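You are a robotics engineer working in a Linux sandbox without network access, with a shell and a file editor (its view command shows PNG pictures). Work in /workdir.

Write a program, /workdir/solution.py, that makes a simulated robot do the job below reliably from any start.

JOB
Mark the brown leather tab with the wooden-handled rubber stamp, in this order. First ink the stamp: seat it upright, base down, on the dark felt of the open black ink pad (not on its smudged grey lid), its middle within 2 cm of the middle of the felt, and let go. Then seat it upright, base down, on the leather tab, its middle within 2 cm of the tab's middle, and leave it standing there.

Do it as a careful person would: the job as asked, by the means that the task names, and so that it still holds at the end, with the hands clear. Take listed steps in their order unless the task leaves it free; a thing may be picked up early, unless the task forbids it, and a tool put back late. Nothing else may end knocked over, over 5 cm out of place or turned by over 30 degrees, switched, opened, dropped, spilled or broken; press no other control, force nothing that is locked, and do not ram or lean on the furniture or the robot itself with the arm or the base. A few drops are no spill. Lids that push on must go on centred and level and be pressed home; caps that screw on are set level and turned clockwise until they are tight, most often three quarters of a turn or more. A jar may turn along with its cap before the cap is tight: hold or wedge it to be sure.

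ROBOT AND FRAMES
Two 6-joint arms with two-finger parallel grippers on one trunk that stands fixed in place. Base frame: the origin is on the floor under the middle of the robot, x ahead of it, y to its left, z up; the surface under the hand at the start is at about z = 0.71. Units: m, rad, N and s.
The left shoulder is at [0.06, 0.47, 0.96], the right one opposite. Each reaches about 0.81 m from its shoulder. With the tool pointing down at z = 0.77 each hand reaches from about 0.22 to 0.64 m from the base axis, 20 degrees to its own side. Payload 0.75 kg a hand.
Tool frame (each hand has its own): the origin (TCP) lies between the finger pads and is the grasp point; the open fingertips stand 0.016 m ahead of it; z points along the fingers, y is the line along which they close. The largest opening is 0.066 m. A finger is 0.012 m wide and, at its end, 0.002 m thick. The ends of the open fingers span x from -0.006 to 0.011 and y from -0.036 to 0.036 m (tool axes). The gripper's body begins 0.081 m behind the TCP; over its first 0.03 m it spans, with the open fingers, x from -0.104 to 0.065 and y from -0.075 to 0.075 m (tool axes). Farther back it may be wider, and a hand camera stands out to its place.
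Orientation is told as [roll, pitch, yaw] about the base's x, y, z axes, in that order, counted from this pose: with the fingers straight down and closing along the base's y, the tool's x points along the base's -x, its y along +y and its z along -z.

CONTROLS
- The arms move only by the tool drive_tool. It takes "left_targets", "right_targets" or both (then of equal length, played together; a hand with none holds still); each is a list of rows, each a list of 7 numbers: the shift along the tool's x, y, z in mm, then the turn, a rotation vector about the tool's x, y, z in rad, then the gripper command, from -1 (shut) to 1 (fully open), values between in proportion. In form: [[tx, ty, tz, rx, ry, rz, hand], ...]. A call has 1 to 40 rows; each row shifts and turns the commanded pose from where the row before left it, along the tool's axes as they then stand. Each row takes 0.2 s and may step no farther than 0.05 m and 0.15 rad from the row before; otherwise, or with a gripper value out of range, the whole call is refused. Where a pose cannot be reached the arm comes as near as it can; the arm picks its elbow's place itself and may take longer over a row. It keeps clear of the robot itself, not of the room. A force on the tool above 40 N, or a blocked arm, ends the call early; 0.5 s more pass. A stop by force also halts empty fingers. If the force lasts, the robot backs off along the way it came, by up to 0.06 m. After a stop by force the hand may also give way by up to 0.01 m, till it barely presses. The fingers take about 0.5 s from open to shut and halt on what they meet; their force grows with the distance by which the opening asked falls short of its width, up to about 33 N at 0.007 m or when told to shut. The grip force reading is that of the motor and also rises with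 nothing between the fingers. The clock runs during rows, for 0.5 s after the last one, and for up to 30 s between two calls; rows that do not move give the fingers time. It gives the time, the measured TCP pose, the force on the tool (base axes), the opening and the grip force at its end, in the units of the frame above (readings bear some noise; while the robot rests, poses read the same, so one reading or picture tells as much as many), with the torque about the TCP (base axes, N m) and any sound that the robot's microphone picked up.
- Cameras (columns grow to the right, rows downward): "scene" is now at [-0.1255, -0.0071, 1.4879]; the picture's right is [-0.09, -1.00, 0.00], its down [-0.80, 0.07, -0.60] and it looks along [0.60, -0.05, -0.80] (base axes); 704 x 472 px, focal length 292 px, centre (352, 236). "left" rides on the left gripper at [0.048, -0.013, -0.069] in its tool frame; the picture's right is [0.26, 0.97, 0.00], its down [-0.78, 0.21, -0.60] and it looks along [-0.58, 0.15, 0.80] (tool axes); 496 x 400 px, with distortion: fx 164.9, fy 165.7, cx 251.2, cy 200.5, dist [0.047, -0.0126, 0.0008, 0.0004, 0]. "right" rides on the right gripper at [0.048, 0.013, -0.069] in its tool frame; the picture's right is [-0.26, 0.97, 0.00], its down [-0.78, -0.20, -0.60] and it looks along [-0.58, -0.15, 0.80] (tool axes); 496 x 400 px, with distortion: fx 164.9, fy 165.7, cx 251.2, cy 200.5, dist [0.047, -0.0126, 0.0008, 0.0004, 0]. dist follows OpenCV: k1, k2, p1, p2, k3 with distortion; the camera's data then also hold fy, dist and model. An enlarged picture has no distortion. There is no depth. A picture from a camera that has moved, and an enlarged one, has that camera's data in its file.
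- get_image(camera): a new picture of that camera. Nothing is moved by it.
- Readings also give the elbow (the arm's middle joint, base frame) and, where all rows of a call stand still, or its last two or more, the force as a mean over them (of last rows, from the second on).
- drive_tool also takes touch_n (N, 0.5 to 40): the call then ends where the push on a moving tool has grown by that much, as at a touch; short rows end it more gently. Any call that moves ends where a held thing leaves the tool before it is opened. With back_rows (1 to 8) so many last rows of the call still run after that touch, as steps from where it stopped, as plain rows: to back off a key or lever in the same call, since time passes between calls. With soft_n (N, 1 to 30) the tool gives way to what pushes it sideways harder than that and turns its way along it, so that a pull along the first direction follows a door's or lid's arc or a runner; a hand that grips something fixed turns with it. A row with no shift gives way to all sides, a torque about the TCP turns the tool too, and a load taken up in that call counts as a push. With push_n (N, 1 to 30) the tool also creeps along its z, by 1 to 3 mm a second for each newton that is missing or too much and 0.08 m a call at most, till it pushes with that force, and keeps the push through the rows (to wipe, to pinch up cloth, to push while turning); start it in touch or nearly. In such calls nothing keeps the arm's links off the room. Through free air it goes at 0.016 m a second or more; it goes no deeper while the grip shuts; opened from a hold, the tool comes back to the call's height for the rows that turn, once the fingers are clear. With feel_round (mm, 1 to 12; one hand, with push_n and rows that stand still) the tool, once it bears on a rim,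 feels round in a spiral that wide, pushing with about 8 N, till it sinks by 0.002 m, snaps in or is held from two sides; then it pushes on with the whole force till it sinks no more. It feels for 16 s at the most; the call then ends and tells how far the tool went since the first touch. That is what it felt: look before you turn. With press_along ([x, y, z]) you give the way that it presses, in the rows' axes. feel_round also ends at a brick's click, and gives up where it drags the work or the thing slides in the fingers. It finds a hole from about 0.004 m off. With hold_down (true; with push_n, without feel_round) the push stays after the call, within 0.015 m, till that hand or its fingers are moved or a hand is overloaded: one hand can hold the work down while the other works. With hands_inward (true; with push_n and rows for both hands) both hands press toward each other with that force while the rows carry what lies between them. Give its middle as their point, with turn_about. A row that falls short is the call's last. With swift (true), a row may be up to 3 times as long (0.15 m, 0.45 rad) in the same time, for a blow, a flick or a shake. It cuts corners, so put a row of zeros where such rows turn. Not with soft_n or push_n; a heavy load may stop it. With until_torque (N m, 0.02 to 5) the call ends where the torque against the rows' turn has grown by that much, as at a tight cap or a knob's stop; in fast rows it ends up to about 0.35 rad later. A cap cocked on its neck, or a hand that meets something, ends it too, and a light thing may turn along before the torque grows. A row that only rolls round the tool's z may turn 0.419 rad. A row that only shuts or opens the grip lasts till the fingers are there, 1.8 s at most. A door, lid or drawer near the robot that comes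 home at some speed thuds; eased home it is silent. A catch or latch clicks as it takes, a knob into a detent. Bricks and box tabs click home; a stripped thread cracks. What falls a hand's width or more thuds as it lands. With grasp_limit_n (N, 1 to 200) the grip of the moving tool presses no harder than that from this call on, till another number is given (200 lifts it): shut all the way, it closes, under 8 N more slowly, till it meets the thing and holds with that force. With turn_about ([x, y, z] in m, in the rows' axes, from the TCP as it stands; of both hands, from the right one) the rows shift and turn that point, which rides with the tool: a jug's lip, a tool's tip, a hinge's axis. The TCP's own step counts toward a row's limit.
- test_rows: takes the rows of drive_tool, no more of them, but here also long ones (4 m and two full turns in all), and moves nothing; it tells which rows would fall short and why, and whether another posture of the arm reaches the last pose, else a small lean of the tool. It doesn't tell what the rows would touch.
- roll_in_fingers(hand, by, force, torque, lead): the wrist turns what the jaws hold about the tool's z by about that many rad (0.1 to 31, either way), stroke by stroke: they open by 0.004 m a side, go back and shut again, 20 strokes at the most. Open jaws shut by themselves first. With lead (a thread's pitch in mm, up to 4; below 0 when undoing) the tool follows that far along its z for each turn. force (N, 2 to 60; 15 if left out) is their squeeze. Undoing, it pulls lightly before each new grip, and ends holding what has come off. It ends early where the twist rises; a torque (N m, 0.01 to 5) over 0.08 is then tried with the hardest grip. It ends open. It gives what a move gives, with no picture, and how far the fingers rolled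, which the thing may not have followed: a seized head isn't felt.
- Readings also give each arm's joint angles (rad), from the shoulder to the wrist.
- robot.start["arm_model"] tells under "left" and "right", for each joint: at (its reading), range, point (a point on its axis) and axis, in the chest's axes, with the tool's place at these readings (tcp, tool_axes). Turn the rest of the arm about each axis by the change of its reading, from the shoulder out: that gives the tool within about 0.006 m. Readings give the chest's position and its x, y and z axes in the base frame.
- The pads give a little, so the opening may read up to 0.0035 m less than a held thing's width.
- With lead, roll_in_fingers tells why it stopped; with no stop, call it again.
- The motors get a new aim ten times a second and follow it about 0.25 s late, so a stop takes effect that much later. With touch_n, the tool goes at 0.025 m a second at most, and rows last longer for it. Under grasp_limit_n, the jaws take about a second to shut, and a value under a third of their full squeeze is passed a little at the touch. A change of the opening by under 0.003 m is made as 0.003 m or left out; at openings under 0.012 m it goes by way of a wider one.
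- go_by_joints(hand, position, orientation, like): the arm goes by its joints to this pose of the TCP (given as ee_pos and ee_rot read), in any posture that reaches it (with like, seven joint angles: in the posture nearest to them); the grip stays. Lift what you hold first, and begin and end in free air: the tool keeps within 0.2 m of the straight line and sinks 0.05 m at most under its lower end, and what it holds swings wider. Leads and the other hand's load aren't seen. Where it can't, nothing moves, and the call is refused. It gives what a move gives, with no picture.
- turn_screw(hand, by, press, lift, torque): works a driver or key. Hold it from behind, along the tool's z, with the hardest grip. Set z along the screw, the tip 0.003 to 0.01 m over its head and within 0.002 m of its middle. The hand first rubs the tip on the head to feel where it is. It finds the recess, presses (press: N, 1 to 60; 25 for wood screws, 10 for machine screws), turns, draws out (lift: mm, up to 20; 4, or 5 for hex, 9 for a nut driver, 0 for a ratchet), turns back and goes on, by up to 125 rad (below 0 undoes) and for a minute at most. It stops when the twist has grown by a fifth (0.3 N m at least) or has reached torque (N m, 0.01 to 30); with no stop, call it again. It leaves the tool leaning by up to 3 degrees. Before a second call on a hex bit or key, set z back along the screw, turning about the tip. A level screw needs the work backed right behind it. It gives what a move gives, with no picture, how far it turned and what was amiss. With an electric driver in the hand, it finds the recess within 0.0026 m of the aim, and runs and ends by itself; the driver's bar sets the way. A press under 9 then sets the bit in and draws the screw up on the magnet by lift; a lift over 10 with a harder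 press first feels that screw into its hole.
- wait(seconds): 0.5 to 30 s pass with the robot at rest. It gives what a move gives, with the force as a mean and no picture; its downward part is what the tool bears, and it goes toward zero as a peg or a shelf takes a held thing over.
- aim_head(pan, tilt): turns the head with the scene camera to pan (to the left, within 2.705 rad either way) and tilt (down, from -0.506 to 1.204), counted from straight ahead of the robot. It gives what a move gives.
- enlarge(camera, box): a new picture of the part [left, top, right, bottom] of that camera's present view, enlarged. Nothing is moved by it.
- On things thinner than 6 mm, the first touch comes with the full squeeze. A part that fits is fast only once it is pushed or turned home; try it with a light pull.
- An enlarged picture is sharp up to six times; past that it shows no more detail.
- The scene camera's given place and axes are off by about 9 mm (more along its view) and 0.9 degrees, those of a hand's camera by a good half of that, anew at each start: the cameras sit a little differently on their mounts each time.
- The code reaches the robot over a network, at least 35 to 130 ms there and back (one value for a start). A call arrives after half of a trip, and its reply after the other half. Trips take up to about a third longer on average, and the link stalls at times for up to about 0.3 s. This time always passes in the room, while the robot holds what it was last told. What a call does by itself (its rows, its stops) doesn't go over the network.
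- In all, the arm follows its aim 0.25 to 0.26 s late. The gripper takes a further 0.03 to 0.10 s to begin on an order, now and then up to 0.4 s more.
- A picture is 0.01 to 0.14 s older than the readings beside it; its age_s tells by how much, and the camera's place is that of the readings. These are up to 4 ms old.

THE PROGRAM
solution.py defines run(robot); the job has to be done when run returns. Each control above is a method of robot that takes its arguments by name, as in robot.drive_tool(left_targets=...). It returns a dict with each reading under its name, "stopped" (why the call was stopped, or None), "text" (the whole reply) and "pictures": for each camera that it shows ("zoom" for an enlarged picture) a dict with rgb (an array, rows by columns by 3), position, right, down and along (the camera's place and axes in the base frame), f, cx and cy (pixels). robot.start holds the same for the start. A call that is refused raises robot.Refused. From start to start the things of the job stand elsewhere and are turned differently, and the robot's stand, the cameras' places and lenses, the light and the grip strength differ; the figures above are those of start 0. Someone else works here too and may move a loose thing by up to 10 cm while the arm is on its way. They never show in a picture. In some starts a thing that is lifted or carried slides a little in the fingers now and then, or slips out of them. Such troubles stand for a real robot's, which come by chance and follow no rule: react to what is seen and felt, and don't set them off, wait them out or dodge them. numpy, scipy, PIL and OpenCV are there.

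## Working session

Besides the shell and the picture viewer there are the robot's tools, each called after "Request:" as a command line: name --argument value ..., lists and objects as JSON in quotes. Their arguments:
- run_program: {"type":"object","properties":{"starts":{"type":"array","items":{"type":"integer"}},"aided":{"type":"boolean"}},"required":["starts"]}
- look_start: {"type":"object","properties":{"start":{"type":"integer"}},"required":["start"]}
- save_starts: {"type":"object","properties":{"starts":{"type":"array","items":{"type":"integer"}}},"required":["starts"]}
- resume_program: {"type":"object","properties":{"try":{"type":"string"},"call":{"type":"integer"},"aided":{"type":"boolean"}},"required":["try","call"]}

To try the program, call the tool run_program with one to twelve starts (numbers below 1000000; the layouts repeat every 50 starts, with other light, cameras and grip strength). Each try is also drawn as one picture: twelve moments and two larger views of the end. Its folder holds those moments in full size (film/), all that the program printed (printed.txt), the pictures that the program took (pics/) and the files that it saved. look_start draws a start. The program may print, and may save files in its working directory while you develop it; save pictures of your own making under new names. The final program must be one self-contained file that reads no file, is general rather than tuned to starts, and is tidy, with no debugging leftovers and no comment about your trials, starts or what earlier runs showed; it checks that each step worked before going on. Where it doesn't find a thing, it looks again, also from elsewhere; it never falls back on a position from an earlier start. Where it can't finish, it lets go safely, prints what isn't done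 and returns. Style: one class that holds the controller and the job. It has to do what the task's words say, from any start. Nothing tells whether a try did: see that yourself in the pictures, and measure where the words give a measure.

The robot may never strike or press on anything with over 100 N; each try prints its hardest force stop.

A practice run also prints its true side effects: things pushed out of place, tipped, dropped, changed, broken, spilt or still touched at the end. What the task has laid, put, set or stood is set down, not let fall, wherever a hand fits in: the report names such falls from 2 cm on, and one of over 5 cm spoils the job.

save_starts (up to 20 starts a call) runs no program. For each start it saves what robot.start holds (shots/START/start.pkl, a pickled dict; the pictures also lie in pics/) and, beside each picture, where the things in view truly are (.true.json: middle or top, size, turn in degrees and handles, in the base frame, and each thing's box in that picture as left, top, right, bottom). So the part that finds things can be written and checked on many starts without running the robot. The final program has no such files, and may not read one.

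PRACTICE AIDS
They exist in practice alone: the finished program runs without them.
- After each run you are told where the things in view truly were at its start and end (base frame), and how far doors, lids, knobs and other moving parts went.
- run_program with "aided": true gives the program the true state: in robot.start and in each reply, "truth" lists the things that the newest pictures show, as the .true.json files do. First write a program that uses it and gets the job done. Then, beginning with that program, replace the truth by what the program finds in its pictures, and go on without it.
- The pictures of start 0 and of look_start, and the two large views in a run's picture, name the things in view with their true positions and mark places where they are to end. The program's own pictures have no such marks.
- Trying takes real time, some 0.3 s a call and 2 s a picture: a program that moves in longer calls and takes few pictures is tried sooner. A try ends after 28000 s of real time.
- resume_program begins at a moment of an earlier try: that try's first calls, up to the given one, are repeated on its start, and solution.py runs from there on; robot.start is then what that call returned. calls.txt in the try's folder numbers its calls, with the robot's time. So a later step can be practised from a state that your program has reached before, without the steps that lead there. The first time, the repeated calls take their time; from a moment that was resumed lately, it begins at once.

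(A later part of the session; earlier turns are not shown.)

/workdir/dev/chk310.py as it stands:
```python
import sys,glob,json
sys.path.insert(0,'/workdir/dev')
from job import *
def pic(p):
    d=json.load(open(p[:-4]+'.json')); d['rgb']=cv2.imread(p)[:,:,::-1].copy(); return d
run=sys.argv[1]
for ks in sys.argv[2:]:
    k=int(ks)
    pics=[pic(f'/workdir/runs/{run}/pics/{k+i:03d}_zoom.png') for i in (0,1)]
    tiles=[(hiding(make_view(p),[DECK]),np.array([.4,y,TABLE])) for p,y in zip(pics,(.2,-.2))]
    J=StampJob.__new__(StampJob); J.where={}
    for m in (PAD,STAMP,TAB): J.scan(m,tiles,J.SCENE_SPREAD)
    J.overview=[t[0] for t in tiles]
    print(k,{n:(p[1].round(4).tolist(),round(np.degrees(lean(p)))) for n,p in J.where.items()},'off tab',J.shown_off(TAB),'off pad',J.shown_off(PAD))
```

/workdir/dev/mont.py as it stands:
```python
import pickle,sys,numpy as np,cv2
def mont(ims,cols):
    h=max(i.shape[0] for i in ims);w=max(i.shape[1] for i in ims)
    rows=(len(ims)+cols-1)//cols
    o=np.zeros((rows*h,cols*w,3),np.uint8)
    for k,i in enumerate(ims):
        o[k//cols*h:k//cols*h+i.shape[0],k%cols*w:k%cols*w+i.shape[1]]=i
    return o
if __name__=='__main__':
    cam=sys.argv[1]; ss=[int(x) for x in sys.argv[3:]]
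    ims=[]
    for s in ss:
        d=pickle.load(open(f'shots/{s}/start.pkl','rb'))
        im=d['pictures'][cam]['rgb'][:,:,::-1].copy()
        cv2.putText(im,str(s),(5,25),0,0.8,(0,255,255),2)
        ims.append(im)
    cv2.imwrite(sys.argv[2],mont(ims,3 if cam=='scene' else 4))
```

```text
truly, at the start (base frame, m): rubber stamp middle [0.499, 0.135, 0.749], turned -90.0 degrees; ink pad top [0.445, -0.152, 0.724], turned -151.0 degrees; middle of the leather tab top [0.389, -0.362, 0.713], turned 19.0 degrees; leather tab middle [0.389, -0.362, 0.712], turned -71.0 degrees; ink pad middle [0.463, -0.184, 0.718], turned -151.0 degrees; snap fastener middle [0.578, -0.201, 0.712], turned -55.0 degrees; zip bag middle [0.596, -0.141, 0.711], its own corners [[0.558, -0.179, 0.711], [0.616, -0.191, 0.711], [0.634, -0.108, 0.711], [0.575, -0.095, 0.711]], 100% lying open; snap tray middle [0.632, 0.074, 0.734], turned -90.0 degrees; zip bag middle [0.637, 0.274, 0.742], its own corners [[0.643, 0.336, 0.738], [0.582, 0.304, 0.746], [0.628, 0.215, 0.739], [0.69, 0.249, 0.745]], 100% lying open; zip bag middle [0.614, 0.31, 0.741], its own corners [[0.563, 0.357, 0.749], [0.557, 0.272, 0.732], [0.661, 0.263, 0.747], [0.667, 0.348, 0.739]], 100% lying open
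truly, at the end (base frame, m): rubber stamp middle [0.388, -0.36, 0.752], turned -71.0 degrees; ink pad top [0.445, -0.153, 0.724], turned -151.0 degrees; middle of the leather tab top [0.389, -0.362, 0.713], turned 19.0 degrees; leather tab middle [0.389, -0.362, 0.712], turned -71.0 degrees; zip bag middle [0.576, 0.373, 0.741], its own corners [[0.632, 0.384, 0.737], [0.582, 0.432, 0.746], [0.52, 0.365, 0.746], [0.574, 0.319, 0.746]], 100% lying open; zip bag middle [0.602, 0.376, 0.742], its own corners [[0.592, 0.314, 0.743], [0.655, 0.342, 0.744], [0.613, 0.436, 0.741], [0.551, 0.403, 0.751]], 100% lying open; zip bag middle [0.607, 0.454, 0.738], its own corners [[0.609, 0.393, 0.736], [0.665, 0.434, 0.738], [0.608, 0.51, 0.725], [0.553, 0.466, 0.724]], 97% lying open; zip bag middle [0.615, 0.425, 0.742], its own corners [[0.64, 0.364, 0.739], [0.68, 0.433, 0.74], [0.592, 0.483, 0.751], [0.555, 0.414, 0.751]], 100% lying open; zip bag middle [0.614, 0.31, 0.741], its own corners [[0.563, 0.357, 0.749], [0.557, 0.272, 0.732], [0.661, 0.263, 0.747], [0.667, 0.348, 0.739]], 100% lying open; ink pad middle [0.463, -0.184, 0.718], turned -151.0 degrees; zip bag middle [0.65, 0.395, 0.74], its own corners [[0.653, 0.328, 0.738], [0.715, 0.38, 0.74], [0.649, 0.459, 0.747], [0.589, 0.405, 0.741]], 100% lying open; bag wad middle [0.654, 0.414, 0.726], turned -87.0 degrees; zip bag middle [0.671, 0.451, 0.743], its own corners [[0.632, 0.492, 0.748], [0.619, 0.433, 0.743], [0.707, 0.412, 0.743], [0.72, 0.471, 0.738]], 100% lying open; zip bag middle [0.637, 0.274, 0.742], its own corners [[0.643, 0.336, 0.738], [0.582, 0.304, 0.746], [0.628, 0.215, 0.739], [0.69, 0.249, 0.745]], 100% lying open; bag wad middle [0.654, 0.336, 0.726], turned -93.0 degrees; snap fastener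 middle [0.589, -0.217, 0.712], turned -53.0 degrees
The stamp stands on the ink pad.
The stamp stands on the leather tab.

start 5016: the program ran to its end; ended at 161 s after 116 calls; force stops 0; side effects: none; picture: runs/027_start5016/film.png
truly, at the start (base frame, m): rubber stamp middle [0.381, 0.28, 0.749], turned -90.0 degrees; ink pad top [0.519, -0.026, 0.724], turned -147.0 degrees; middle of the leather tab top [0.398, -0.231, 0.713], turned 2.0 degrees; leather tab middle [0.398, -0.231, 0.712], turned -88.0 degrees; ink pad middle [0.539, -0.056, 0.718], turned -147.0 degrees
truly, at the end (base frame, m): rubber stamp middle [0.398, -0.23, 0.752], turned -88.0 degrees; ink pad top [0.519, -0.026, 0.724], turned -147.0 degrees; middle of the leather tab top [0.398, -0.231, 0.713], turned 2.0 degrees; leather tab middle [0.398, -0.231, 0.712], turned -88.0 degrees; zip bag middle [0.676, 0.473, 0.741], its own corners [[0.732, 0.483, 0.737], [0.682, 0.532, 0.746], [0.62, 0.464, 0.746], [0.674, 0.418, 0.746]], 100% lying open; zip bag middle [0.702, 0.476, 0.742], its own corners [[0.692, 0.414, 0.743], [0.755, 0.442, 0.744], [0.713, 0.535, 0.741], [0.651, 0.503, 0.751]], 100% lying open; zip bag middle [0.714, 0.41, 0.741], its own corners [[0.663, 0.457, 0.749], [0.657, 0.372, 0.732], [0.761, 0.363, 0.747], [0.768, 0.447, 0.739]], 100% lying open; zip bag middle [0.715, 0.525, 0.742], its own corners [[0.74, 0.464, 0.739], [0.78, 0.532, 0.74], [0.692, 0.583, 0.751], [0.655, 0.514, 0.751]], 100% lying open; zip bag middle [0.707, 0.554, 0.738], its own corners [[0.709, 0.492, 0.736], [0.765, 0.534, 0.738], [0.708, 0.61, 0.725], [0.653, 0.566, 0.724]], 97% lying open
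The stamp stands on the ink pad.
The stamp stands on the leather tab.

start 6019: the program ran to its end; ended at 114 s after 84 calls; force stops 0; side effects: none; picture: runs/027_start6019/film.png
truly, at the start (base frame, m): rubber stamp middle [0.302, 0.272, 0.749], turned -90.0 degrees; ink pad top [0.392, 0.018, 0.724], turned -110.0 degrees; middle of the leather tab top [0.44, -0.254, 0.713], turned 162.0 degrees; leather tab middle [0.44, -0.254, 0.712], turned 72.0 degrees; ink pad middle [0.426, 0.006, 0.718], turned -110.0 degrees; snap fastener middle [0.578, -0.101, 0.712], turned -56.0 degrees; snap fastener middle [0.589, -0.118, 0.712], turned -53.0 degrees; snap fastener middle [0.599, -0.101, 0.712], turned -85.0 degrees; zip bag middle [0.596, -0.041, 0.711], its own corners [[0.558, -0.079, 0.711], [0.616, -0.091, 0.711], [0.634, -0.008, 0.711], [0.575, 0.004, 0.711]], 100% lying open; snap tray middle [0.632, 0.173, 0.734], turned -90.0 degrees
truly, at the end (base frame, m): rubber stamp middle [0.438, -0.255, 0.752], turned -107.0 degrees; ink pad top [0.392, 0.018, 0.724], turned -110.0 degrees; middle of the leather tab top [0.44, -0.254, 0.713], turned 163.0 degrees; leather tab middle [0.44, -0.254, 0.712], turned 73.0 degrees; zip bag middle [0.576, 0.473, 0.741], its own corners [[0.632, 0.483, 0.737], [0.582, 0.532, 0.746], [0.52, 0.464, 0.746], [0.574, 0.419, 0.746]], 100% lying open; zip bag middle [0.602, 0.476, 0.742], its own corners [[0.592, 0.414, 0.743], [0.655, 0.442, 0.744], [0.613, 0.535, 0.741], [0.551, 0.503, 0.751]], 100% lying open; zip bag middle [0.614, 0.41, 0.741], its own corners [[0.563, 0.457, 0.749], [0.557, 0.372, 0.732], [0.661, 0.363, 0.747], [0.668, 0.447, 0.739]], 100% lying open; zip bag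 middle [0.615, 0.525, 0.742], its own corners [[0.64, 0.464, 0.739], [0.68, 0.532, 0.74], [0.592, 0.583, 0.751], [0.555, 0.514, 0.751]], 100% lying open; zip bag middle [0.637, 0.374, 0.742], its own corners [[0.643, 0.436, 0.738], [0.582, 0.404, 0.746], [0.628, 0.314, 0.739], [0.69, 0.349, 0.745]], 100% lying open; zip bag middle [0.607, 0.554, 0.738], its own corners [[0.609, 0.492, 0.736], [0.665, 0.534, 0.738], [0.608, 0.61, 0.725], [0.553, 0.566, 0.724]], 97% lying open; zip bag middle [0.65, 0.495, 0.74], its own corners [[0.653, 0.428, 0.738], [0.715, 0.48, 0.74], [0.649, 0.559, 0.747], [0.589, 0.505, 0.741]], 100% lying open; bag wad middle [0.654, 0.436, 0.726], turned -93.0 degrees; bag wad middle [0.654, 0.514, 0.726], turned -87.0 degrees; zip bag middle [0.672, 0.551, 0.743], its own corners [[0.632, 0.592, 0.748], [0.619, 0.533, 0.743], [0.707, 0.512, 0.743], [0.72, 0.571, 0.738]], 100% lying open; zip bag middle [0.698, 0.417, 0.74], its own corners [[0.634, 0.441, 0.744], [0.648, 0.372, 0.743], [0.757, 0.393, 0.737], [0.742, 0.46, 0.752]], 100% lying open; zip bag middle [0.695, 0.375, 0.741], its own corners [[0.739, 0.413, 0.734], [0.67, 0.428, 0.739], [0.651, 0.34, 0.749], [0.721, 0.327, 0.753]], 100% lying open
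The stamp stands on the ink pad.
The stamp stands on the leather tab.

start 7022: the program ran to its end; ended at 122 s after 87 calls; force stops 0; side effects: none; picture: runs/027_start7022/film.png
truly, at the start (base frame, m): rubber stamp middle [0.329, 0.047, 0.749], turned -90.0 degrees; ink pad top [0.427, -0.01, 0.724], turned -172.0 degrees; middle of the leather tab top [0.288, -0.33, 0.713], turned 54.0 degrees; ink pad middle [0.432, -0.046, 0.718], turned -172.0 degrees; snap tray middle [0.582, 0.074, 0.734], turned -90.0 degrees; snap fastener middle [0.539, -0.217, 0.712], turned -53.0 degrees; snap fastener middle [0.528, -0.201, 0.712], turned -55.0 degrees; zip bag middle [0.546, -0.141, 0.711], its own corners [[0.508, -0.179, 0.711], [0.566, -0.191, 0.711], [0.584, -0.108, 0.711], [0.525, -0.095, 0.711]], 100% lying open; snap fastener middle [0.561, -0.22, 0.712], turned -86.0 degrees; snap fastener middle [0.549, -0.2, 0.712], turned -85.0 degrees; snap fastener middle [0.591, -0.116, 0.712], turned -18.0 degrees; leather tab middle [0.288, -0.33, 0.712], turned -36.0 degrees; snap fastener middle [0.588, -0.149, 0.712], turned -44.0 degrees; zip bag middle [0.587, 0.274, 0.742], its own corners [[0.593, 0.336, 0.738], [0.532, 0.304, 0.746], [0.578, 0.215, 0.739], [0.64, 0.249, 0.745]], 100% lying open; zip bag middle [0.564, 0.31, 0.741], its own corners [[0.513, 0.357, 0.749], [0.507, 0.272, 0.732], [0.611, 0.263, 0.747], [0.617, 0.348, 0.739]], 100% lying open; zip bag middle [0.644, 0.275, 0.741], its own corners [[0.689, 0.313, 0.734], [0.62, 0.328, 0.739], [0.601, 0.24, 0.749], [0.671, 0.227, 0.753]], 100% lying open
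truly, at the end (base frame, m): rubber stamp middle [0.285, -0.33, 0.752], turned 144.0 degrees; ink pad top [0.427, -0.01, 0.724], turned -172.0 degrees; middle of the leather tab top [0.289, -0.329, 0.713], turned 54.0 degrees; leather tab middle [0.289, -0.329, 0.712], turned -36.0 degrees; zip bag middle [0.526, 0.373, 0.741], its own corners [[0.582, 0.384, 0.737], [0.532, 0.432, 0.746], [0.47, 0.365, 0.746], [0.524, 0.319, 0.746]], 100% lying open; zip bag middle [0.552, 0.376, 0.742], its own corners [[0.542, 0.314, 0.743], [0.605, 0.342, 0.744], [0.563, 0.436, 0.741], [0.501, 0.403, 0.751]], 100% lying open; zip bag middle [0.557, 0.454, 0.738], its own corners [[0.559, 0.393, 0.736], [0.615, 0.434, 0.738], [0.558, 0.51, 0.725], [0.503, 0.466, 0.724]], 97% lying open; zip bag middle [0.565, 0.425, 0.742], its own corners [[0.59, 0.364, 0.739], [0.63, 0.433, 0.74], [0.542, 0.483, 0.751], [0.505, 0.414, 0.751]], 100% lying open; zip bag middle [0.564, 0.31, 0.741], its own corners [[0.513, 0.357, 0.749], [0.507, 0.272, 0.732], [0.611, 0.263, 0.747], [0.617, 0.348, 0.739]], 100% lying open; zip bag middle [0.6, 0.395, 0.74], its own corners [[0.603, 0.328, 0.738], [0.665, 0.38, 0.74], [0.599, 0.459, 0.747], [0.539, 0.405, 0.741]], 100% lying open; zip bag middle [0.621, 0.451, 0.743], its own corners [[0.582, 0.492, 0.748], [0.569, 0.433, 0.743], [0.657, 0.412, 0.743], [0.67, 0.471, 0.738]], 100% lying open; bag wad middle [0.604, 0.414, 0.726], turned -87.0 degrees; zip bag middle [0.587, 0.274, 0.742], its own corners [[0.593, 0.336, 0.738], [0.532, 0.304, 0.746], [0.578, 0.215, 0.739], [0.64, 0.249, 0.745]], 100% lying open; bag wad middle [0.604, 0.336, 0.726], turned -93.0 degrees; zip bag middle [0.636, 0.475, 0.738], its own corners [[0.609, 0.42, 0.738],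 [0.678, 0.43, 0.734], [0.665, 0.527, 0.744], [0.596, 0.518, 0.738]], 100% lying open; zip bag middle [0.65, 0.39, 0.741], its own corners [[0.65, 0.453, 0.737], [0.591, 0.413, 0.744], [0.647, 0.33, 0.737], [0.706, 0.37, 0.748]], 100% lying open
The stamp stands on the ink pad.
The stamp stands on the leather tab.

start 8025: the program ran to its end; ended at 119 s after 88 calls; force stops 0; side effects: none; picture: runs/027_start8025/film.png
truly, at the start (base frame, m): rubber stamp middle [0.486, 0.239, 0.749], turned -90.0 degrees; ink pad top [0.386, -0.004, 0.724], turned 127.0 degrees; middle of the leather tab top [0.35, -0.187, 0.713], turned 117.0 degrees; ink pad middle [0.357, -0.026, 0.718], turned 127.0 degrees; leather tab middle [0.35, -0.187, 0.712], turned 27.0 degrees; snap tray middle [0.632, 0.123, 0.734], turned -90.0 degrees; zip bag middle [0.637, 0.324, 0.742], its own corners [[0.643, 0.386, 0.738], [0.582, 0.354, 0.746], [0.628, 0.264, 0.739], [0.69, 0.299, 0.745]], 100% lying open; zip bag middle [0.614, 0.36, 0.741], its own corners [[0.563, 0.407, 0.749], [0.557, 0.322, 0.732], [0.661, 0.313, 0.747], [0.668, 0.397, 0.739]], 100% lying open; zip bag middle [0.576, 0.423, 0.741], its own corners [[0.632, 0.433, 0.737], [0.582, 0.482, 0.746], [0.52, 0.414, 0.746], [0.574, 0.369, 0.746]], 100% lying open; zip bag middle [0.596, -0.091, 0.711], its own corners [[0.558, -0.129, 0.711], [0.616, -0.141, 0.711], [0.634, -0.058, 0.711], [0.575, -0.046, 0.711]], 100% lying open; zip bag middle [0.602, 0.426, 0.742], its own corners [[0.592, 0.364, 0.743], [0.655, 0.392, 0.744], [0.613, 0.485, 0.741], [0.551, 0.453, 0.751]], 100% lying open; zip bag middle [0.694, 0.325, 0.741], its own corners [[0.739, 0.363, 0.734], [0.67, 0.378, 0.739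], [0.651, 0.29, 0.749], [0.721, 0.277, 0.753]], 100% lying open; bag wad middle [0.654, 0.386, 0.726], turned -93.0 degrees; zip bag middle [0.698, 0.367, 0.74], its own corners [[0.634, 0.391, 0.744], [0.648, 0.322, 0.743], [0.757, 0.343, 0.737], [0.742, 0.41, 0.752]], 100% lying open; zip bag middle [0.65, 0.445, 0.74], its own corners [[0.653, 0.378, 0.738], [0.715, 0.43, 0.74], [0.649, 0.509, 0.747], [0.589, 0.455, 0.741]], 100% lying open; zip bag middle [0.615, 0.475, 0.742], its own corners [[0.64, 0.414, 0.739], [0.68, 0.482, 0.74], [0.592, 0.533, 0.751], [0.555, 0.464, 0.751]], 100% lying open
truly, at the end (base frame, m): rubber stamp middle [0.352, -0.188, 0.752], turned 28.0 degrees; ink pad top [0.386, -0.004, 0.724], turned 127.0 degrees; middle of the leather tab top [0.35, -0.187, 0.713], turned 117.0 degrees; zip bag middle [0.576, 0.423, 0.741], its own corners [[0.632, 0.433, 0.737], [0.582, 0.482, 0.746], [0.52, 0.414, 0.746], [0.574, 0.369, 0.746]], 100% lying open; zip bag middle [0.602, 0.426, 0.742], its own corners [[0.592, 0.364, 0.743], [0.655, 0.392, 0.744], [0.613, 0.485, 0.741], [0.551, 0.453, 0.751]], 100% lying open; leather tab middle [0.35, -0.187, 0.712], turned 27.0 degrees; zip bag middle [0.614, 0.36, 0.741], its own corners [[0.563, 0.407, 0.749], [0.557, 0.322, 0.732], [0.661, 0.313, 0.747], [0.668, 0.397, 0.739]], 100% lying open; zip bag middle [0.615, 0.475, 0.742], its own corners [[0.64, 0.414, 0.739], [0.68, 0.482, 0.74], [0.592, 0.533, 0.751], [0.555, 0.464, 0.751]], 100% lying open; zip bag middle [0.607, 0.504, 0.738], its own corners [[0.609, 0.442, 0.736], [0.665, 0.484, 0.738], [0.608, 0.56, 0.725], [0.553, 0.516, 0.724]], 97% lying open; zip bag middle [0.637, 0.324, 0.742], its own corners [[0.643, 0.386, 0.738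], [0.582, 0.354, 0.746], [0.628, 0.264, 0.739], [0.69, 0.299, 0.745]], 100% lying open; zip bag middle [0.65, 0.445, 0.74], its own corners [[0.653, 0.378, 0.738], [0.715, 0.43, 0.74], [0.649, 0.509, 0.747], [0.589, 0.455, 0.741]], 100% lying open; bag wad middle [0.654, 0.386, 0.726], turned -93.0 degrees; bag wad middle [0.654, 0.464, 0.726], turned -87.0 degrees; zip bag middle [0.671, 0.501, 0.743], its own corners [[0.632, 0.542, 0.748], [0.619, 0.483, 0.743], [0.707, 0.462, 0.743], [0.72, 0.521, 0.738]], 100% lying open; zip bag middle [0.7, 0.439, 0.741], its own corners [[0.7, 0.502, 0.737], [0.641, 0.463, 0.744], [0.697, 0.38, 0.737], [0.756, 0.42, 0.748]], 100% lying open; zip bag middle [0.698, 0.367, 0.74], its own corners [[0.634, 0.391, 0.744], [0.648, 0.322, 0.743], [0.757, 0.343, 0.737], [0.742, 0.41, 0.752]], 100% lying open
The stamp stands on the ink pad.
The stamp stands on the leather tab.

start 9027: the program ran to its end; ended at 119 s after 87 calls; force stops 0; side effects: none; picture: runs/027_start9027/film.png
truly, at the start (base frame, m): rubber stamp middle [0.343, 0.228, 0.749], turned -90.0 degrees; ink pad top [0.31, 0.024, 0.724], turned 83.0 degrees; middle of the leather tab top [0.364, -0.176, 0.713], turned -121.0 degrees; snap fastener middle [0.478, -0.101, 0.712], turned -56.0 degrees; leather tab middle [0.364, -0.176, 0.712], turned 149.0 degrees; snap fastener middle [0.489, -0.118, 0.712], turned -53.0 degrees; snap fastener middle [0.499, -0.101, 0.712], turned -85.0 degrees; snap fastener middle [0.511, -0.12, 0.712], turned -86.0 degrees; zip bag middle [0.496, -0.041, 0.711], its own corners [[0.458, -0.079, 0.711], [0.516, -0.091, 0.711], [0.534, -0.008, 0.711], [0.475, 0.004, 0.711]], 100% lying open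; snap tray middle [0.532, 0.173, 0.734], turned -90.0 degrees; snap fastener middle [0.543, -0.067, 0.712], turned -64.0 degrees; snap fastener middle [0.538, -0.049, 0.712], turned -44.0 degrees; snap fastener middle [0.548, -0.034, 0.712], turned -17.0 degrees; snap fastener middle [0.541, -0.016, 0.712], turned -18.0 degrees; zip bag middle [0.537, 0.374, 0.742], its own corners [[0.543, 0.436, 0.738], [0.482, 0.404, 0.746], [0.528, 0.314, 0.739], [0.59, 0.349, 0.745]], 100% lying open; ink pad middle [0.274, 0.029, 0.718], turned 83.0 degrees
truly, at the end (base frame, m): rubber stamp middle [0.365, -0.172, 0.752], turned -31.0 degrees; ink pad top [0.31, 0.024, 0.724], turned 83.0 degrees; middle of the leather tab top [0.364, -0.176, 0.713], turned -121.0 degrees; zip bag middle [0.476, 0.473, 0.741], its own corners [[0.532, 0.484, 0.737], [0.482, 0.532, 0.746], [0.42, 0.465, 0.746], [0.474, 0.419, 0.746]], 100% lying open; zip bag middle [0.502, 0.476, 0.742], its own corners [[0.492, 0.414, 0.743], [0.555, 0.442, 0.744], [0.513, 0.536, 0.741], [0.451, 0.503, 0.751]], 100% lying open; zip bag middle [0.514, 0.41, 0.741], its own corners [[0.463, 0.457, 0.749], [0.457, 0.372, 0.732], [0.561, 0.363, 0.747], [0.568, 0.448, 0.739]], 100% lying open; zip bag middle [0.537, 0.374, 0.742], its own corners [[0.543, 0.436, 0.738], [0.482, 0.404, 0.746], [0.528, 0.314, 0.739], [0.59, 0.349, 0.745]], 100% lying open; zip bag middle [0.515, 0.525, 0.742], its own corners [[0.54, 0.464, 0.739], [0.58, 0.532, 0.74], [0.492, 0.583, 0.751], [0.455, 0.514, 0.751]], 100% lying open; zip bag middle [0.507, 0.554, 0.738], its own corners [[0.509, 0.492, 0.736], [0.565, 0.534, 0.738], [0.508, 0.61, 0.725], [0.453, 0.566, 0.724]], 97% lying open; zip bag middle [0.55, 0.495, 0.74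], its own corners [[0.553, 0.428, 0.738], [0.615, 0.48, 0.74], [0.549, 0.559, 0.747], [0.489, 0.505, 0.741]], 100% lying open; bag wad middle [0.554, 0.436, 0.726], turned -93.0 degrees; bag wad middle [0.554, 0.514, 0.726], turned -87.0 degrees; zip bag middle [0.598, 0.417, 0.74], its own corners [[0.534, 0.441, 0.744], [0.548, 0.372, 0.743], [0.657, 0.393, 0.737], [0.642, 0.46, 0.752]], 100% lying open; zip bag middle [0.595, 0.375, 0.741], its own corners [[0.639, 0.413, 0.734], [0.57, 0.428, 0.739], [0.551, 0.34, 0.749], [0.621, 0.327, 0.753]], 100% lying open; zip bag middle [0.572, 0.551, 0.743], its own corners [[0.532, 0.592, 0.748], [0.519, 0.533, 0.743], [0.607, 0.512, 0.743], [0.62, 0.571, 0.738]], 100% lying open; zip bag middle [0.6, 0.489, 0.741], its own corners [[0.6, 0.552, 0.737], [0.541, 0.513, 0.744], [0.597, 0.43, 0.737], [0.656, 0.47, 0.748]], 100% lying open
The stamp stands on the ink pad.
The stamp stands on the leather tab.

start 10033: the program ran to its end; ended at 116 s after 84 calls; force stops 0; side effects: none; picture: runs/027_start10033/film.png
truly, at the start (base frame, m): rubber stamp middle [0.474, 0.205, 0.749], turned -90.0 degrees; ink pad top [0.295, 0.119, 0.724], turned 161.0 degrees; middle of the leather tab top [0.461, -0.242, 0.713], turned 6.0 degrees; leather tab middle [0.461, -0.242, 0.712], turned -84.0 degrees; snap fastener middle [0.528, -0.101, 0.712], turned -56.0 degrees; snap fastener middle [0.539, -0.118, 0.712], turned -53.0 degrees; snap fastener middle [0.549, -0.101, 0.712], turned -85.0 degrees; snap fastener middle [0.561, -0.12, 0.712], turned -86.0 degrees; ink pad middle [0.283, 0.085, 0.718], turned 161.0 degrees; zip bag middle [0.546, -0.041, 0.711], its own corners [[0.508,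 -0.079, 0.711], [0.566, -0.091, 0.711], [0.584, -0.008, 0.711], [0.525, 0.004, 0.711]], 100% lying open; snap fastener middle [0.593, -0.067, 0.712], turned -64.0 degrees; snap fastener middle [0.588, -0.049, 0.712], turned -44.0 degrees; snap fastener middle [0.598, -0.034, 0.712], turned -17.0 degrees; snap tray middle [0.582, 0.173, 0.734], turned -90.0 degrees; zip bag middle [0.587, 0.374, 0.742], its own corners [[0.593, 0.436, 0.738], [0.532, 0.404, 0.746], [0.578, 0.314, 0.739], [0.64, 0.349, 0.745]], 100% lying open; zip bag middle [0.564, 0.41, 0.741], its own corners [[0.513, 0.457, 0.749], [0.507, 0.372, 0.732], [0.611, 0.363, 0.747], [0.618, 0.448, 0.739]], 100% lying open
truly, at the end (base frame, m): rubber stamp middle [0.462, -0.236, 0.752], turned -81.0 degrees; ink pad top [0.295, 0.119, 0.724], turned 161.0 degrees; middle of the leather tab top [0.461, -0.241, 0.713], turned 6.0 degrees; zip bag middle [0.526, 0.473, 0.741], its own corners [[0.582, 0.484, 0.737], [0.532, 0.532, 0.746], [0.47, 0.464, 0.746], [0.524, 0.419, 0.746]], 100% lying open; zip bag middle [0.552, 0.476, 0.742], its own corners [[0.542, 0.414, 0.743], [0.605, 0.442, 0.744], [0.563, 0.536, 0.741], [0.501, 0.503, 0.751]], 100% lying open; zip bag middle [0.564, 0.41, 0.741], its own corners [[0.513, 0.457, 0.749], [0.507, 0.372, 0.732], [0.611, 0.363, 0.747], [0.618, 0.448, 0.739]], 100% lying open; zip bag middle [0.565, 0.525, 0.742], its own corners [[0.59, 0.464, 0.739], [0.63, 0.532, 0.74], [0.542, 0.583, 0.751], [0.505, 0.514, 0.751]], 100% lying open; zip bag middle [0.587, 0.374, 0.742], its own corners [[0.593, 0.436, 0.738], [0.532, 0.404, 0.746], [0.578, 0.314, 0.739], [0.64, 0.349, 0.745]], 100% lying open; zip bag middle [0.557, 0.554, 0.738], its own corners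 [[0.559, 0.492, 0.736], [0.615, 0.534, 0.738], [0.558, 0.61, 0.725], [0.503, 0.566, 0.724]], 97% lying open; leather tab middle [0.461, -0.241, 0.712], turned -84.0 degrees; zip bag middle [0.6, 0.495, 0.74], its own corners [[0.603, 0.428, 0.738], [0.665, 0.48, 0.74], [0.599, 0.559, 0.747], [0.539, 0.505, 0.741]], 100% lying open; bag wad middle [0.604, 0.436, 0.726], turned -93.0 degrees; bag wad middle [0.604, 0.514, 0.726], turned -87.0 degrees; zip bag middle [0.622, 0.551, 0.743], its own corners [[0.582, 0.592, 0.748], [0.569, 0.533, 0.743], [0.657, 0.512, 0.743], [0.67, 0.571, 0.738]], 100% lying open; zip bag middle [0.648, 0.417, 0.74], its own corners [[0.584, 0.441, 0.744], [0.598, 0.372, 0.743], [0.707, 0.393, 0.737], [0.692, 0.46, 0.752]], 100% lying open; zip bag middle [0.645, 0.375, 0.741], its own corners [[0.689, 0.413, 0.734], [0.62, 0.428, 0.739], [0.601, 0.34, 0.749], [0.671, 0.327, 0.753]], 100% lying open
The stamp stands on the ink pad.
The stamp stands on the leather tab.

start 11036: the program ran to its end; ended at 131 s after 88 calls; force stops 0; side effects: none; picture: runs/027_start11036/film.png
truly, at the start (base frame, m): rubber stamp middle [0.469, 0.131, 0.749], turned -90.0 degrees; ink pad top [0.275, -0.04, 0.724], turned -49.0 degrees; middle of the leather tab top [0.317, -0.216, 0.713], turned 40.0 degrees; leather tab middle [0.317, -0.216, 0.712], turned -50.0 degrees; snap tray middle [0.582, 0.174, 0.734], turned -90.0 degrees; ink pad middle [0.302, -0.016, 0.718], turned -49.0 degrees; zip bag middle [0.546, -0.041, 0.711], its own corners [[0.508, -0.079, 0.711], [0.566, -0.091, 0.711], [0.584, -0.008, 0.711], [0.525, 0.005, 0.711]], 100% lying open; zip bag middle [0.587, 0.374, 0.742], its own corners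 [[0.593, 0.436, 0.738], [0.532, 0.404, 0.746], [0.578, 0.315, 0.739], [0.64, 0.349, 0.745]], 100% lying open; zip bag middle [0.564, 0.41, 0.741], its own corners [[0.513, 0.457, 0.749], [0.507, 0.372, 0.732], [0.611, 0.363, 0.747], [0.617, 0.448, 0.739]], 100% lying open; shirt button middle [0.659, -0.008, 0.711], turned -24.0 degrees; zip bag middle [0.644, 0.375, 0.741], its own corners [[0.689, 0.413, 0.734], [0.62, 0.428, 0.739], [0.601, 0.34, 0.749], [0.671, 0.327, 0.753]], 100% lying open; zip bag middle [0.526, 0.473, 0.741], its own corners [[0.582, 0.484, 0.737], [0.532, 0.532, 0.746], [0.47, 0.465, 0.746], [0.524, 0.419, 0.746]], 100% lying open; zip bag middle [0.552, 0.476, 0.742], its own corners [[0.542, 0.414, 0.743], [0.605, 0.442, 0.744], [0.563, 0.536, 0.741], [0.501, 0.503, 0.751]], 100% lying open; bag wad middle [0.604, 0.436, 0.726], turned -93.0 degrees; zip bag middle [0.648, 0.418, 0.74], its own corners [[0.584, 0.441, 0.744], [0.597, 0.372, 0.743], [0.706, 0.393, 0.737], [0.692, 0.46, 0.752]], 100% lying open; shank button middle [0.72, -0.046, 0.714], turned -61.0 degrees
truly, at the end (base frame, m): rubber stamp middle [0.313, -0.218, 0.752], turned -50.0 degrees; ink pad top [0.275, -0.04, 0.724], turned -49.0 degrees; middle of the leather tab top [0.317, -0.216, 0.713], turned 40.0 degrees; zip bag middle [0.526, 0.473, 0.741], its own corners [[0.582, 0.484, 0.737], [0.532, 0.532, 0.746], [0.47, 0.465, 0.746], [0.524, 0.419, 0.746]], 100% lying open; zip bag middle [0.552, 0.476, 0.742], its own corners [[0.542, 0.414, 0.743], [0.605, 0.442, 0.744], [0.563, 0.536, 0.741], [0.501, 0.503, 0.751]], 100% lying open; zip bag middle [0.564, 0.41, 0.741], its own corners [[0.513, 0.457, 0.749], [0.507, 0.372, 0.732], [0.611, 0.363, 0.747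], [0.617, 0.448, 0.739]], 100% lying open; zip bag middle [0.565, 0.525, 0.742], its own corners [[0.59, 0.464, 0.739], [0.63, 0.533, 0.74], [0.542, 0.583, 0.751], [0.505, 0.514, 0.751]], 100% lying open; zip bag middle [0.587, 0.374, 0.742], its own corners [[0.593, 0.436, 0.738], [0.532, 0.404, 0.746], [0.578, 0.315, 0.738], [0.64, 0.349, 0.745]], 100% lying open; zip bag middle [0.557, 0.554, 0.738], its own corners [[0.559, 0.493, 0.736], [0.615, 0.534, 0.738], [0.558, 0.61, 0.725], [0.503, 0.566, 0.724]], 97% lying open; leather tab middle [0.317, -0.216, 0.712], turned -50.0 degrees; zip bag middle [0.6, 0.495, 0.74], its own corners [[0.603, 0.428, 0.738], [0.665, 0.48, 0.74], [0.599, 0.559, 0.747], [0.539, 0.505, 0.741]], 100% lying open; bag wad middle [0.604, 0.436, 0.726], turned -93.0 degrees; bag wad middle [0.604, 0.514, 0.726], turned -87.0 degrees; zip bag middle [0.648, 0.418, 0.74], its own corners [[0.584, 0.441, 0.744], [0.597, 0.372, 0.743], [0.706, 0.393, 0.737], [0.692, 0.46, 0.752]], 100% lying open; zip bag middle [0.621, 0.551, 0.743], its own corners [[0.582, 0.592, 0.748], [0.569, 0.533, 0.743], [0.657, 0.512, 0.743], [0.67, 0.571, 0.738]], 100% lying open; zip bag middle [0.644, 0.375, 0.741], its own corners [[0.689, 0.413, 0.734], [0.62, 0.428, 0.739], [0.601, 0.34, 0.749], [0.671, 0.327, 0.753]], 100% lying open
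The stamp stands on the ink pad.
The stamp stands on the leather tab.

start 12047: the program ran to its end; ended at 182 s after 128 calls; force stops 0; side effects: none; picture: runs/027_start12047/film.png
truly, at the start (base frame, m): rubber stamp middle [0.365, 0.252, 0.749], turned -90.0 degrees; ink pad top [0.506, -0.054, 0.724], turned 40.0 degrees; middle of the leather tab top [0.352, -0.133, 0.713], turned 143.0 degrees; leather tab middle [0.352, -0.133, 0.712], turned 53.0 degrees; ink pad middle [0.483, -0.026, 0.718], turned 40.0 degrees; zip bag middle [0.646, -0.091, 0.711], its own corners [[0.608, -0.129, 0.711], [0.666, -0.141, 0.711], [0.684, -0.058, 0.711], [0.625, -0.046, 0.711]], 100% lying open; snap tray middle [0.682, 0.123, 0.734], turned -90.0 degrees
truly, at the end (base frame, m): rubber stamp middle [0.35, -0.128, 0.752], turned -127.0 degrees; ink pad top [0.506, -0.054, 0.724], turned 40.0 degrees; middle of the leather tab top [0.352, -0.133, 0.713], turned 143.0 degrees; zip bag middle [0.626, 0.423, 0.741], its own corners [[0.682, 0.433, 0.737], [0.632, 0.482, 0.746], [0.57, 0.414, 0.746], [0.624, 0.368, 0.746]], 100% lying open; zip bag middle [0.652, 0.426, 0.742], its own corners [[0.642, 0.364, 0.743], [0.705, 0.392, 0.744], [0.663, 0.485, 0.741], [0.601, 0.453, 0.751]], 100% lying open; zip bag middle [0.664, 0.36, 0.741], its own corners [[0.613, 0.407, 0.749], [0.607, 0.322, 0.732], [0.711, 0.313, 0.747], [0.718, 0.397, 0.739]], 100% lying open; leather tab middle [0.352, -0.133, 0.712], turned 53.0 degrees; zip bag middle [0.657, 0.504, 0.738], its own corners [[0.659, 0.442, 0.736], [0.715, 0.484, 0.738], [0.658, 0.56, 0.725], [0.603, 0.516, 0.724]], 97% lying open; zip bag middle [0.665, 0.475, 0.742], its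 own corners [[0.69, 0.414, 0.739], [0.73, 0.482, 0.74], [0.642, 0.533, 0.751], [0.605, 0.464, 0.751]], 100% lying open; zip bag middle [0.687, 0.324, 0.742], its own corners [[0.693, 0.386, 0.738], [0.632, 0.354, 0.746], [0.678, 0.264, 0.739], [0.74, 0.299, 0.745]], 100% lying open; zip bag middle [0.7, 0.445, 0.74], its own corners [[0.703, 0.378, 0.738], [0.765, 0.43, 0.74], [0.699, 0.509, 0.747], [0.639, 0.455, 0.741]], 100% lying open; bag wad middle [0.704, 0.386, 0.726], turned -93.0 degrees; bag wad middle [0.704, 0.464, 0.726], turned -87.0 degrees; zip bag middle [0.721, 0.501, 0.743], its own corners [[0.682, 0.542, 0.748], [0.669, 0.483, 0.743], [0.757, 0.462, 0.743], [0.77, 0.521, 0.738]], 100% lying open
The stamp stands on the ink pad.
The stamp stands on the leather tab.
```

```bash
cd /workdir && (OUT=dev/m1.png OMP_NUM_THREADS=1 python3 dev/inkcheck.py 027_start1007 027_start2008 027_start3011 027_start4013 027_start5016 027_start6019 > dev/o1.txt &  OUT=dev/m2.png OMP_NUM_THREADS=1 python3 dev/inkcheck.py 027_start7022 027_start8025 027_start9027 027_start10033 027_start11036 027_start12047 > dev/o2.txt; wait); cat dev/o1.txt dev/o2.txt
for r in 027_start4013 027_start5016 027_start12047; do echo $r; ks=$(ls runs/$r/pics | grep scene.png | tail -n +2 | sed 's/_.*//' | awk '{print $1+1}'); OMP_NUM_THREADS=1 python3 dev/chk310.py $r $ks; done
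```

```text
027_start1007 felt 5 mm lean 0 surveys 4
027_start2008 felt 2 mm lean 0 surveys 4
027_start3011 felt 7 mm lean 0 surveys 4
027_start4013 felt 5 mm lean 0 surveys 5
027_start5016 felt 5 mm lean 0 surveys 5
027_start6019 felt 3 mm lean 0 surveys 4
027_start7022 felt 3 mm lean 0 surveys 4
027_start8025 felt 5 mm lean 0 surveys 4
027_start9027 felt 2 mm lean 0 surveys 4
027_start10033 felt 7 mm lean 0 surveys 4
027_start11036 felt 1 mm lean 0 surveys 4
027_start12047 felt 4 mm lean 0 surveys 5
027_start4013
9 {'ink pad': ([0.4322, -0.1486, 0.7039], 0), 'stamp': ([0.4828, 0.1379, 0.7722], 0), 'leather tab': ([0.3705, -0.3568, 0.7074], 0)} off tab True off pad True
63 {'ink pad': ([0.4324, -0.1487, 0.7039], 0), 'stamp': ([0.3169, 0.0078, 0.7732], 0), 'leather tab': ([0.371, -0.357, 0.7066], 0)} off tab True off pad True
105 {'ink pad': ([0.4319, -0.1484, 0.7044], 0), 'stamp': ([0.4236, -0.1424, 0.7878], 0), 'leather tab': ([0.3711, -0.3572, 0.7063], 0)} off tab True off pad False
143 {'ink pad': ([0.4322, -0.1486, 0.7041], 0), 'stamp': ([0.3685, -0.355, 0.7729], 0)} off tab False off pad True
027_start5016
10 {'ink pad': ([0.533, -0.0302, 0.7085], 0), 'stamp': ([0.3889, 0.2755, 0.7713], 0), 'leather tab': ([0.4082, -0.2363, 0.7113], 0)} off tab True off pad True
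51 {'ink pad': ([0.5332, -0.0301, 0.7083], 0), 'stamp': ([0.4161, 0.0007, 0.7743], 0), 'leather tab': ([0.4082, -0.2362, 0.7112], 0)} off tab True off pad True
94 {'ink pad': ([0.5328, -0.0302, 0.7089], 0), 'stamp': ([0.5271, -0.0254, 0.7889], 0), 'leather tab': ([0.4081, -0.2362, 0.7113], 0)} off tab True off pad False
135 {'ink pad': ([0.533, -0.0303, 0.7086], 0), 'stamp': ([0.4067, -0.2349, 0.7767], 0)} off tab False off pad True
027_start12047
10 {'ink pad': ([0.5083, -0.0555, 0.7024], 0), 'stamp': ([0.3584, 0.2486, 0.7705], 0), 'leather tab': ([0.3487, -0.1343, 0.7092], 0)} off tab True off pad True
53 {'ink pad': ([0.5083, -0.0554, 0.7025], 0), 'stamp': ([0.3635, 0.0616, 0.7716], 0), 'leather tab': ([0.3492, -0.1343, 0.7085], 0)} off tab True off pad True
104 {'ink pad': ([0.5079, -0.0556, 0.7032], 0), 'stamp': ([0.5009, -0.0513, 0.7865], 0), 'leather tab': ([0.3485, -0.1342, 0.7095], 0)} off tab True off pad False
147 {'ink pad': ([0.5083, -0.0555, 0.7025], 0), 'stamp': ([0.3468, -0.1294, 0.7744], 0)} off tab False off pad True
```

View /workdir/dev/m1.png

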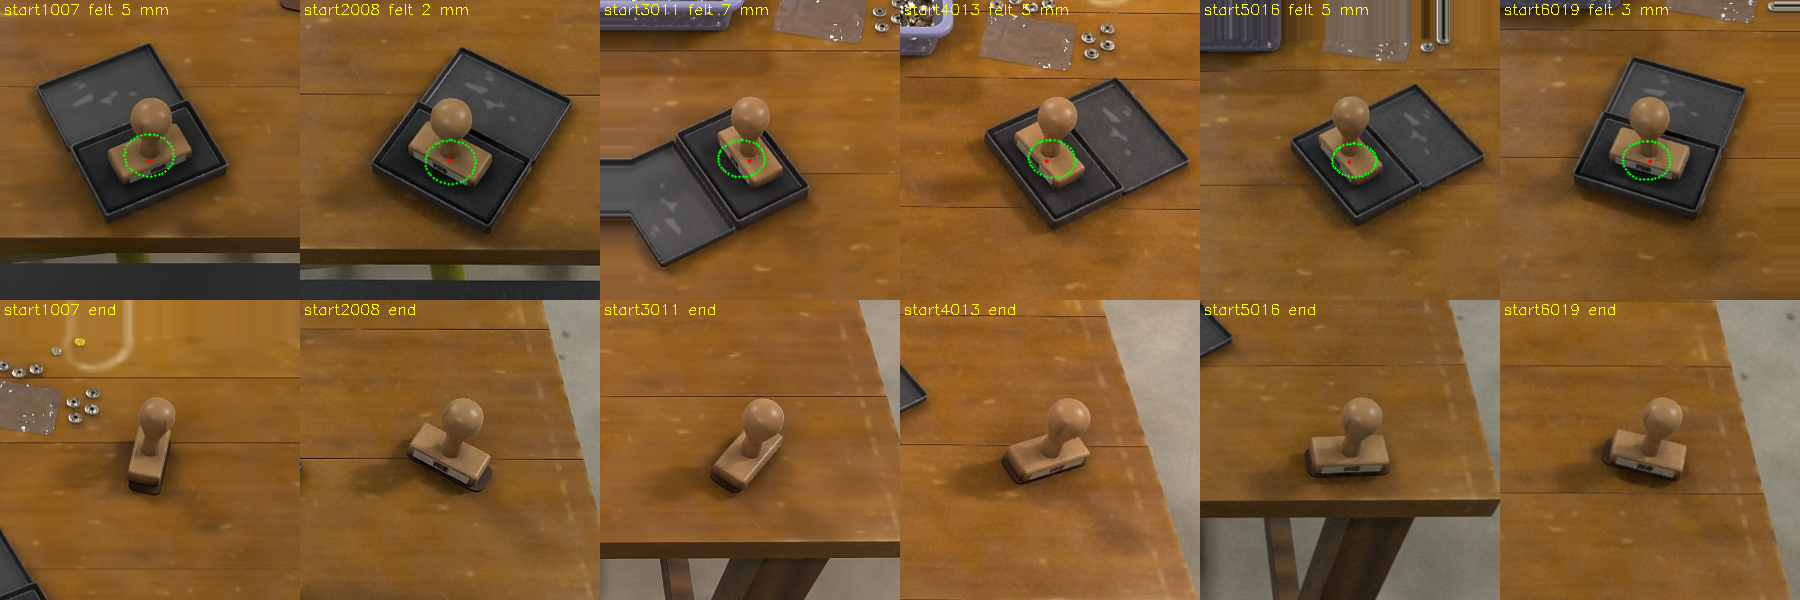

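View /workdir/dev/m2.png

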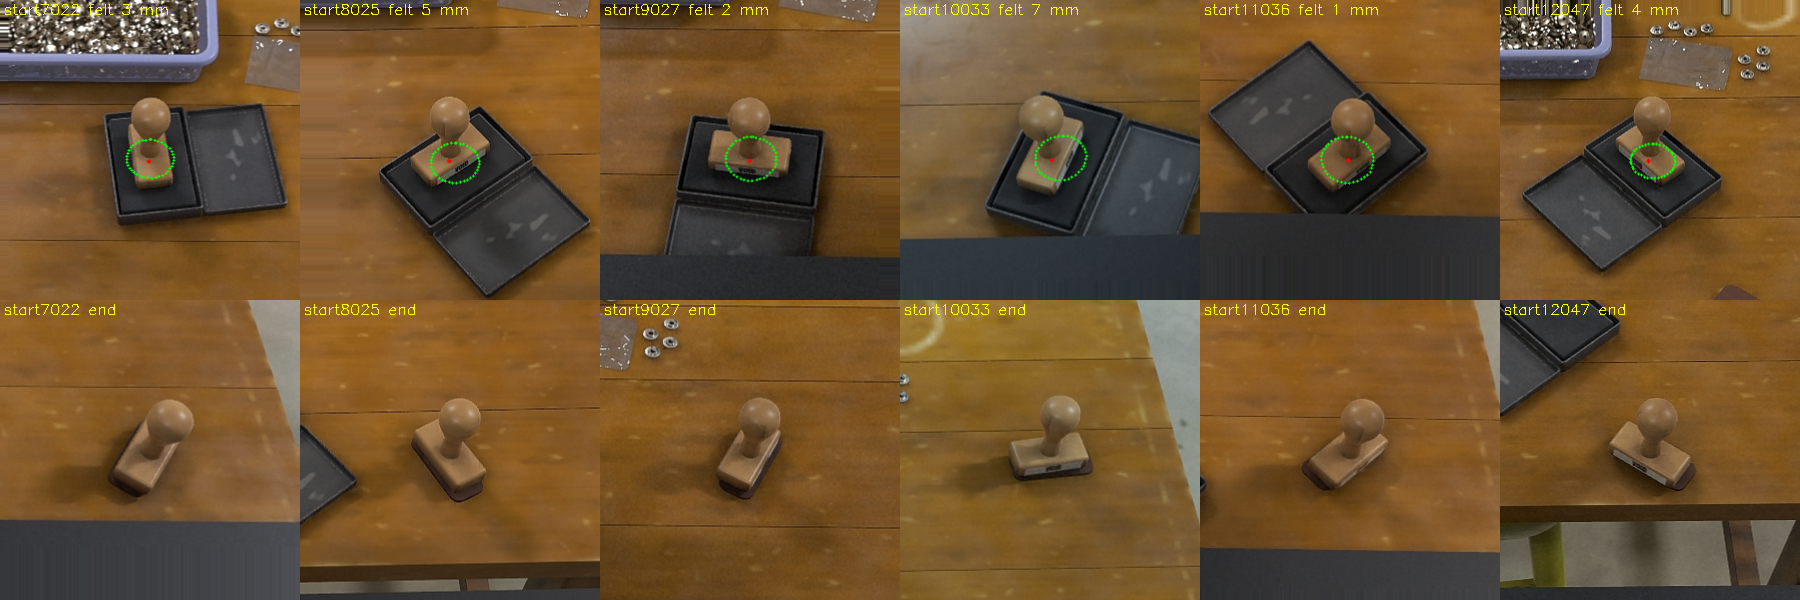

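```bash
cd /workdir && cmp solution.py dev/job.py && echo same; grep -nE "open\(|truth|imread|imwrite|np\.load|pickle|sleep|start ?[0-9]" solution.py; grep -c "^class " solution.py; awk 'length>100' solution.py | wc -l; python3 -m pyflakes solution.py 2>&1 | head -3; cat runs/026_*/printed.txt runs/027_*/printed.txt | sort | uniq -c
```

```text
same
1
0
python3.13: No module named pyflakes
     24 The stamp stands on the ink pad.
     24 The stamp stands on the leather tab.
```

```bash
cd /workdir && (OUT=dev/m1.png OMP_NUM_THREADS=1 python3 dev/inkcheck.py 022_start189 022_start195 022_start197 022_start228 022_start229 > dev/o1.txt &  OUT=dev/m2.png OMP_NUM_THREADS=1 python3 dev/inkcheck.py 022_start233 022_start257 022_start264 022_start273 022_start286 > dev/o2.txt; wait); cat dev/o1.txt dev/o2.txt; python3 -c "
import cv2,numpy as np
a,b=cv2.imread('dev/m1.png'),cv2.imread('dev/m2.png'); cv2.imwrite('dev/m3.png',np.vstack([a[:300],b[:300]]))"
```

```text
022_start189 felt 3 mm lean 0 surveys 4
022_start195 felt 2 mm lean 0 surveys 4
022_start197 felt 5 mm lean 0 surveys 5
022_start228 felt 3 mm lean 0 surveys 4
022_start229 felt 4 mm lean 0 surveys 4
022_start233 felt 1 mm lean 0 surveys 4
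022_start257 felt 6 mm lean 0 surveys 4
022_start264 felt 8 mm lean 0 surveys 4
022_start273 felt 3 mm lean 0 surveys 4
022_start286 felt 2 mm lean 0 surveys 4
```

View /workdir/dev/m3.png

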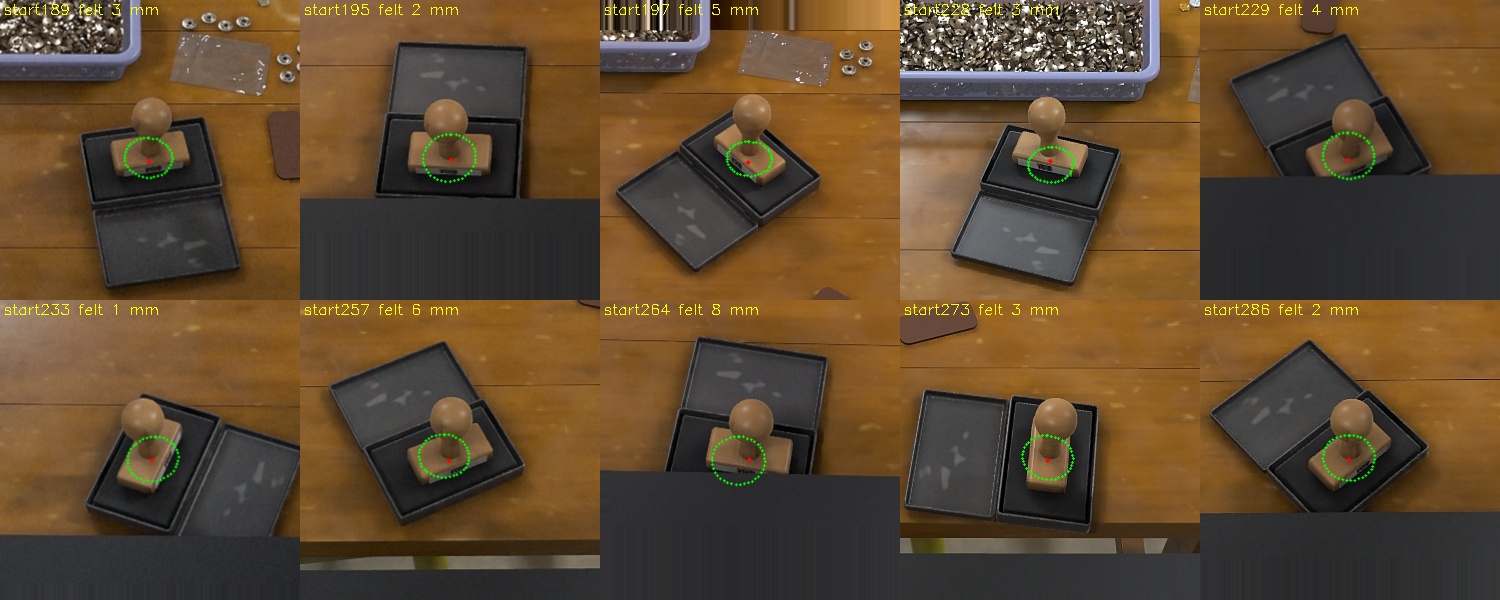

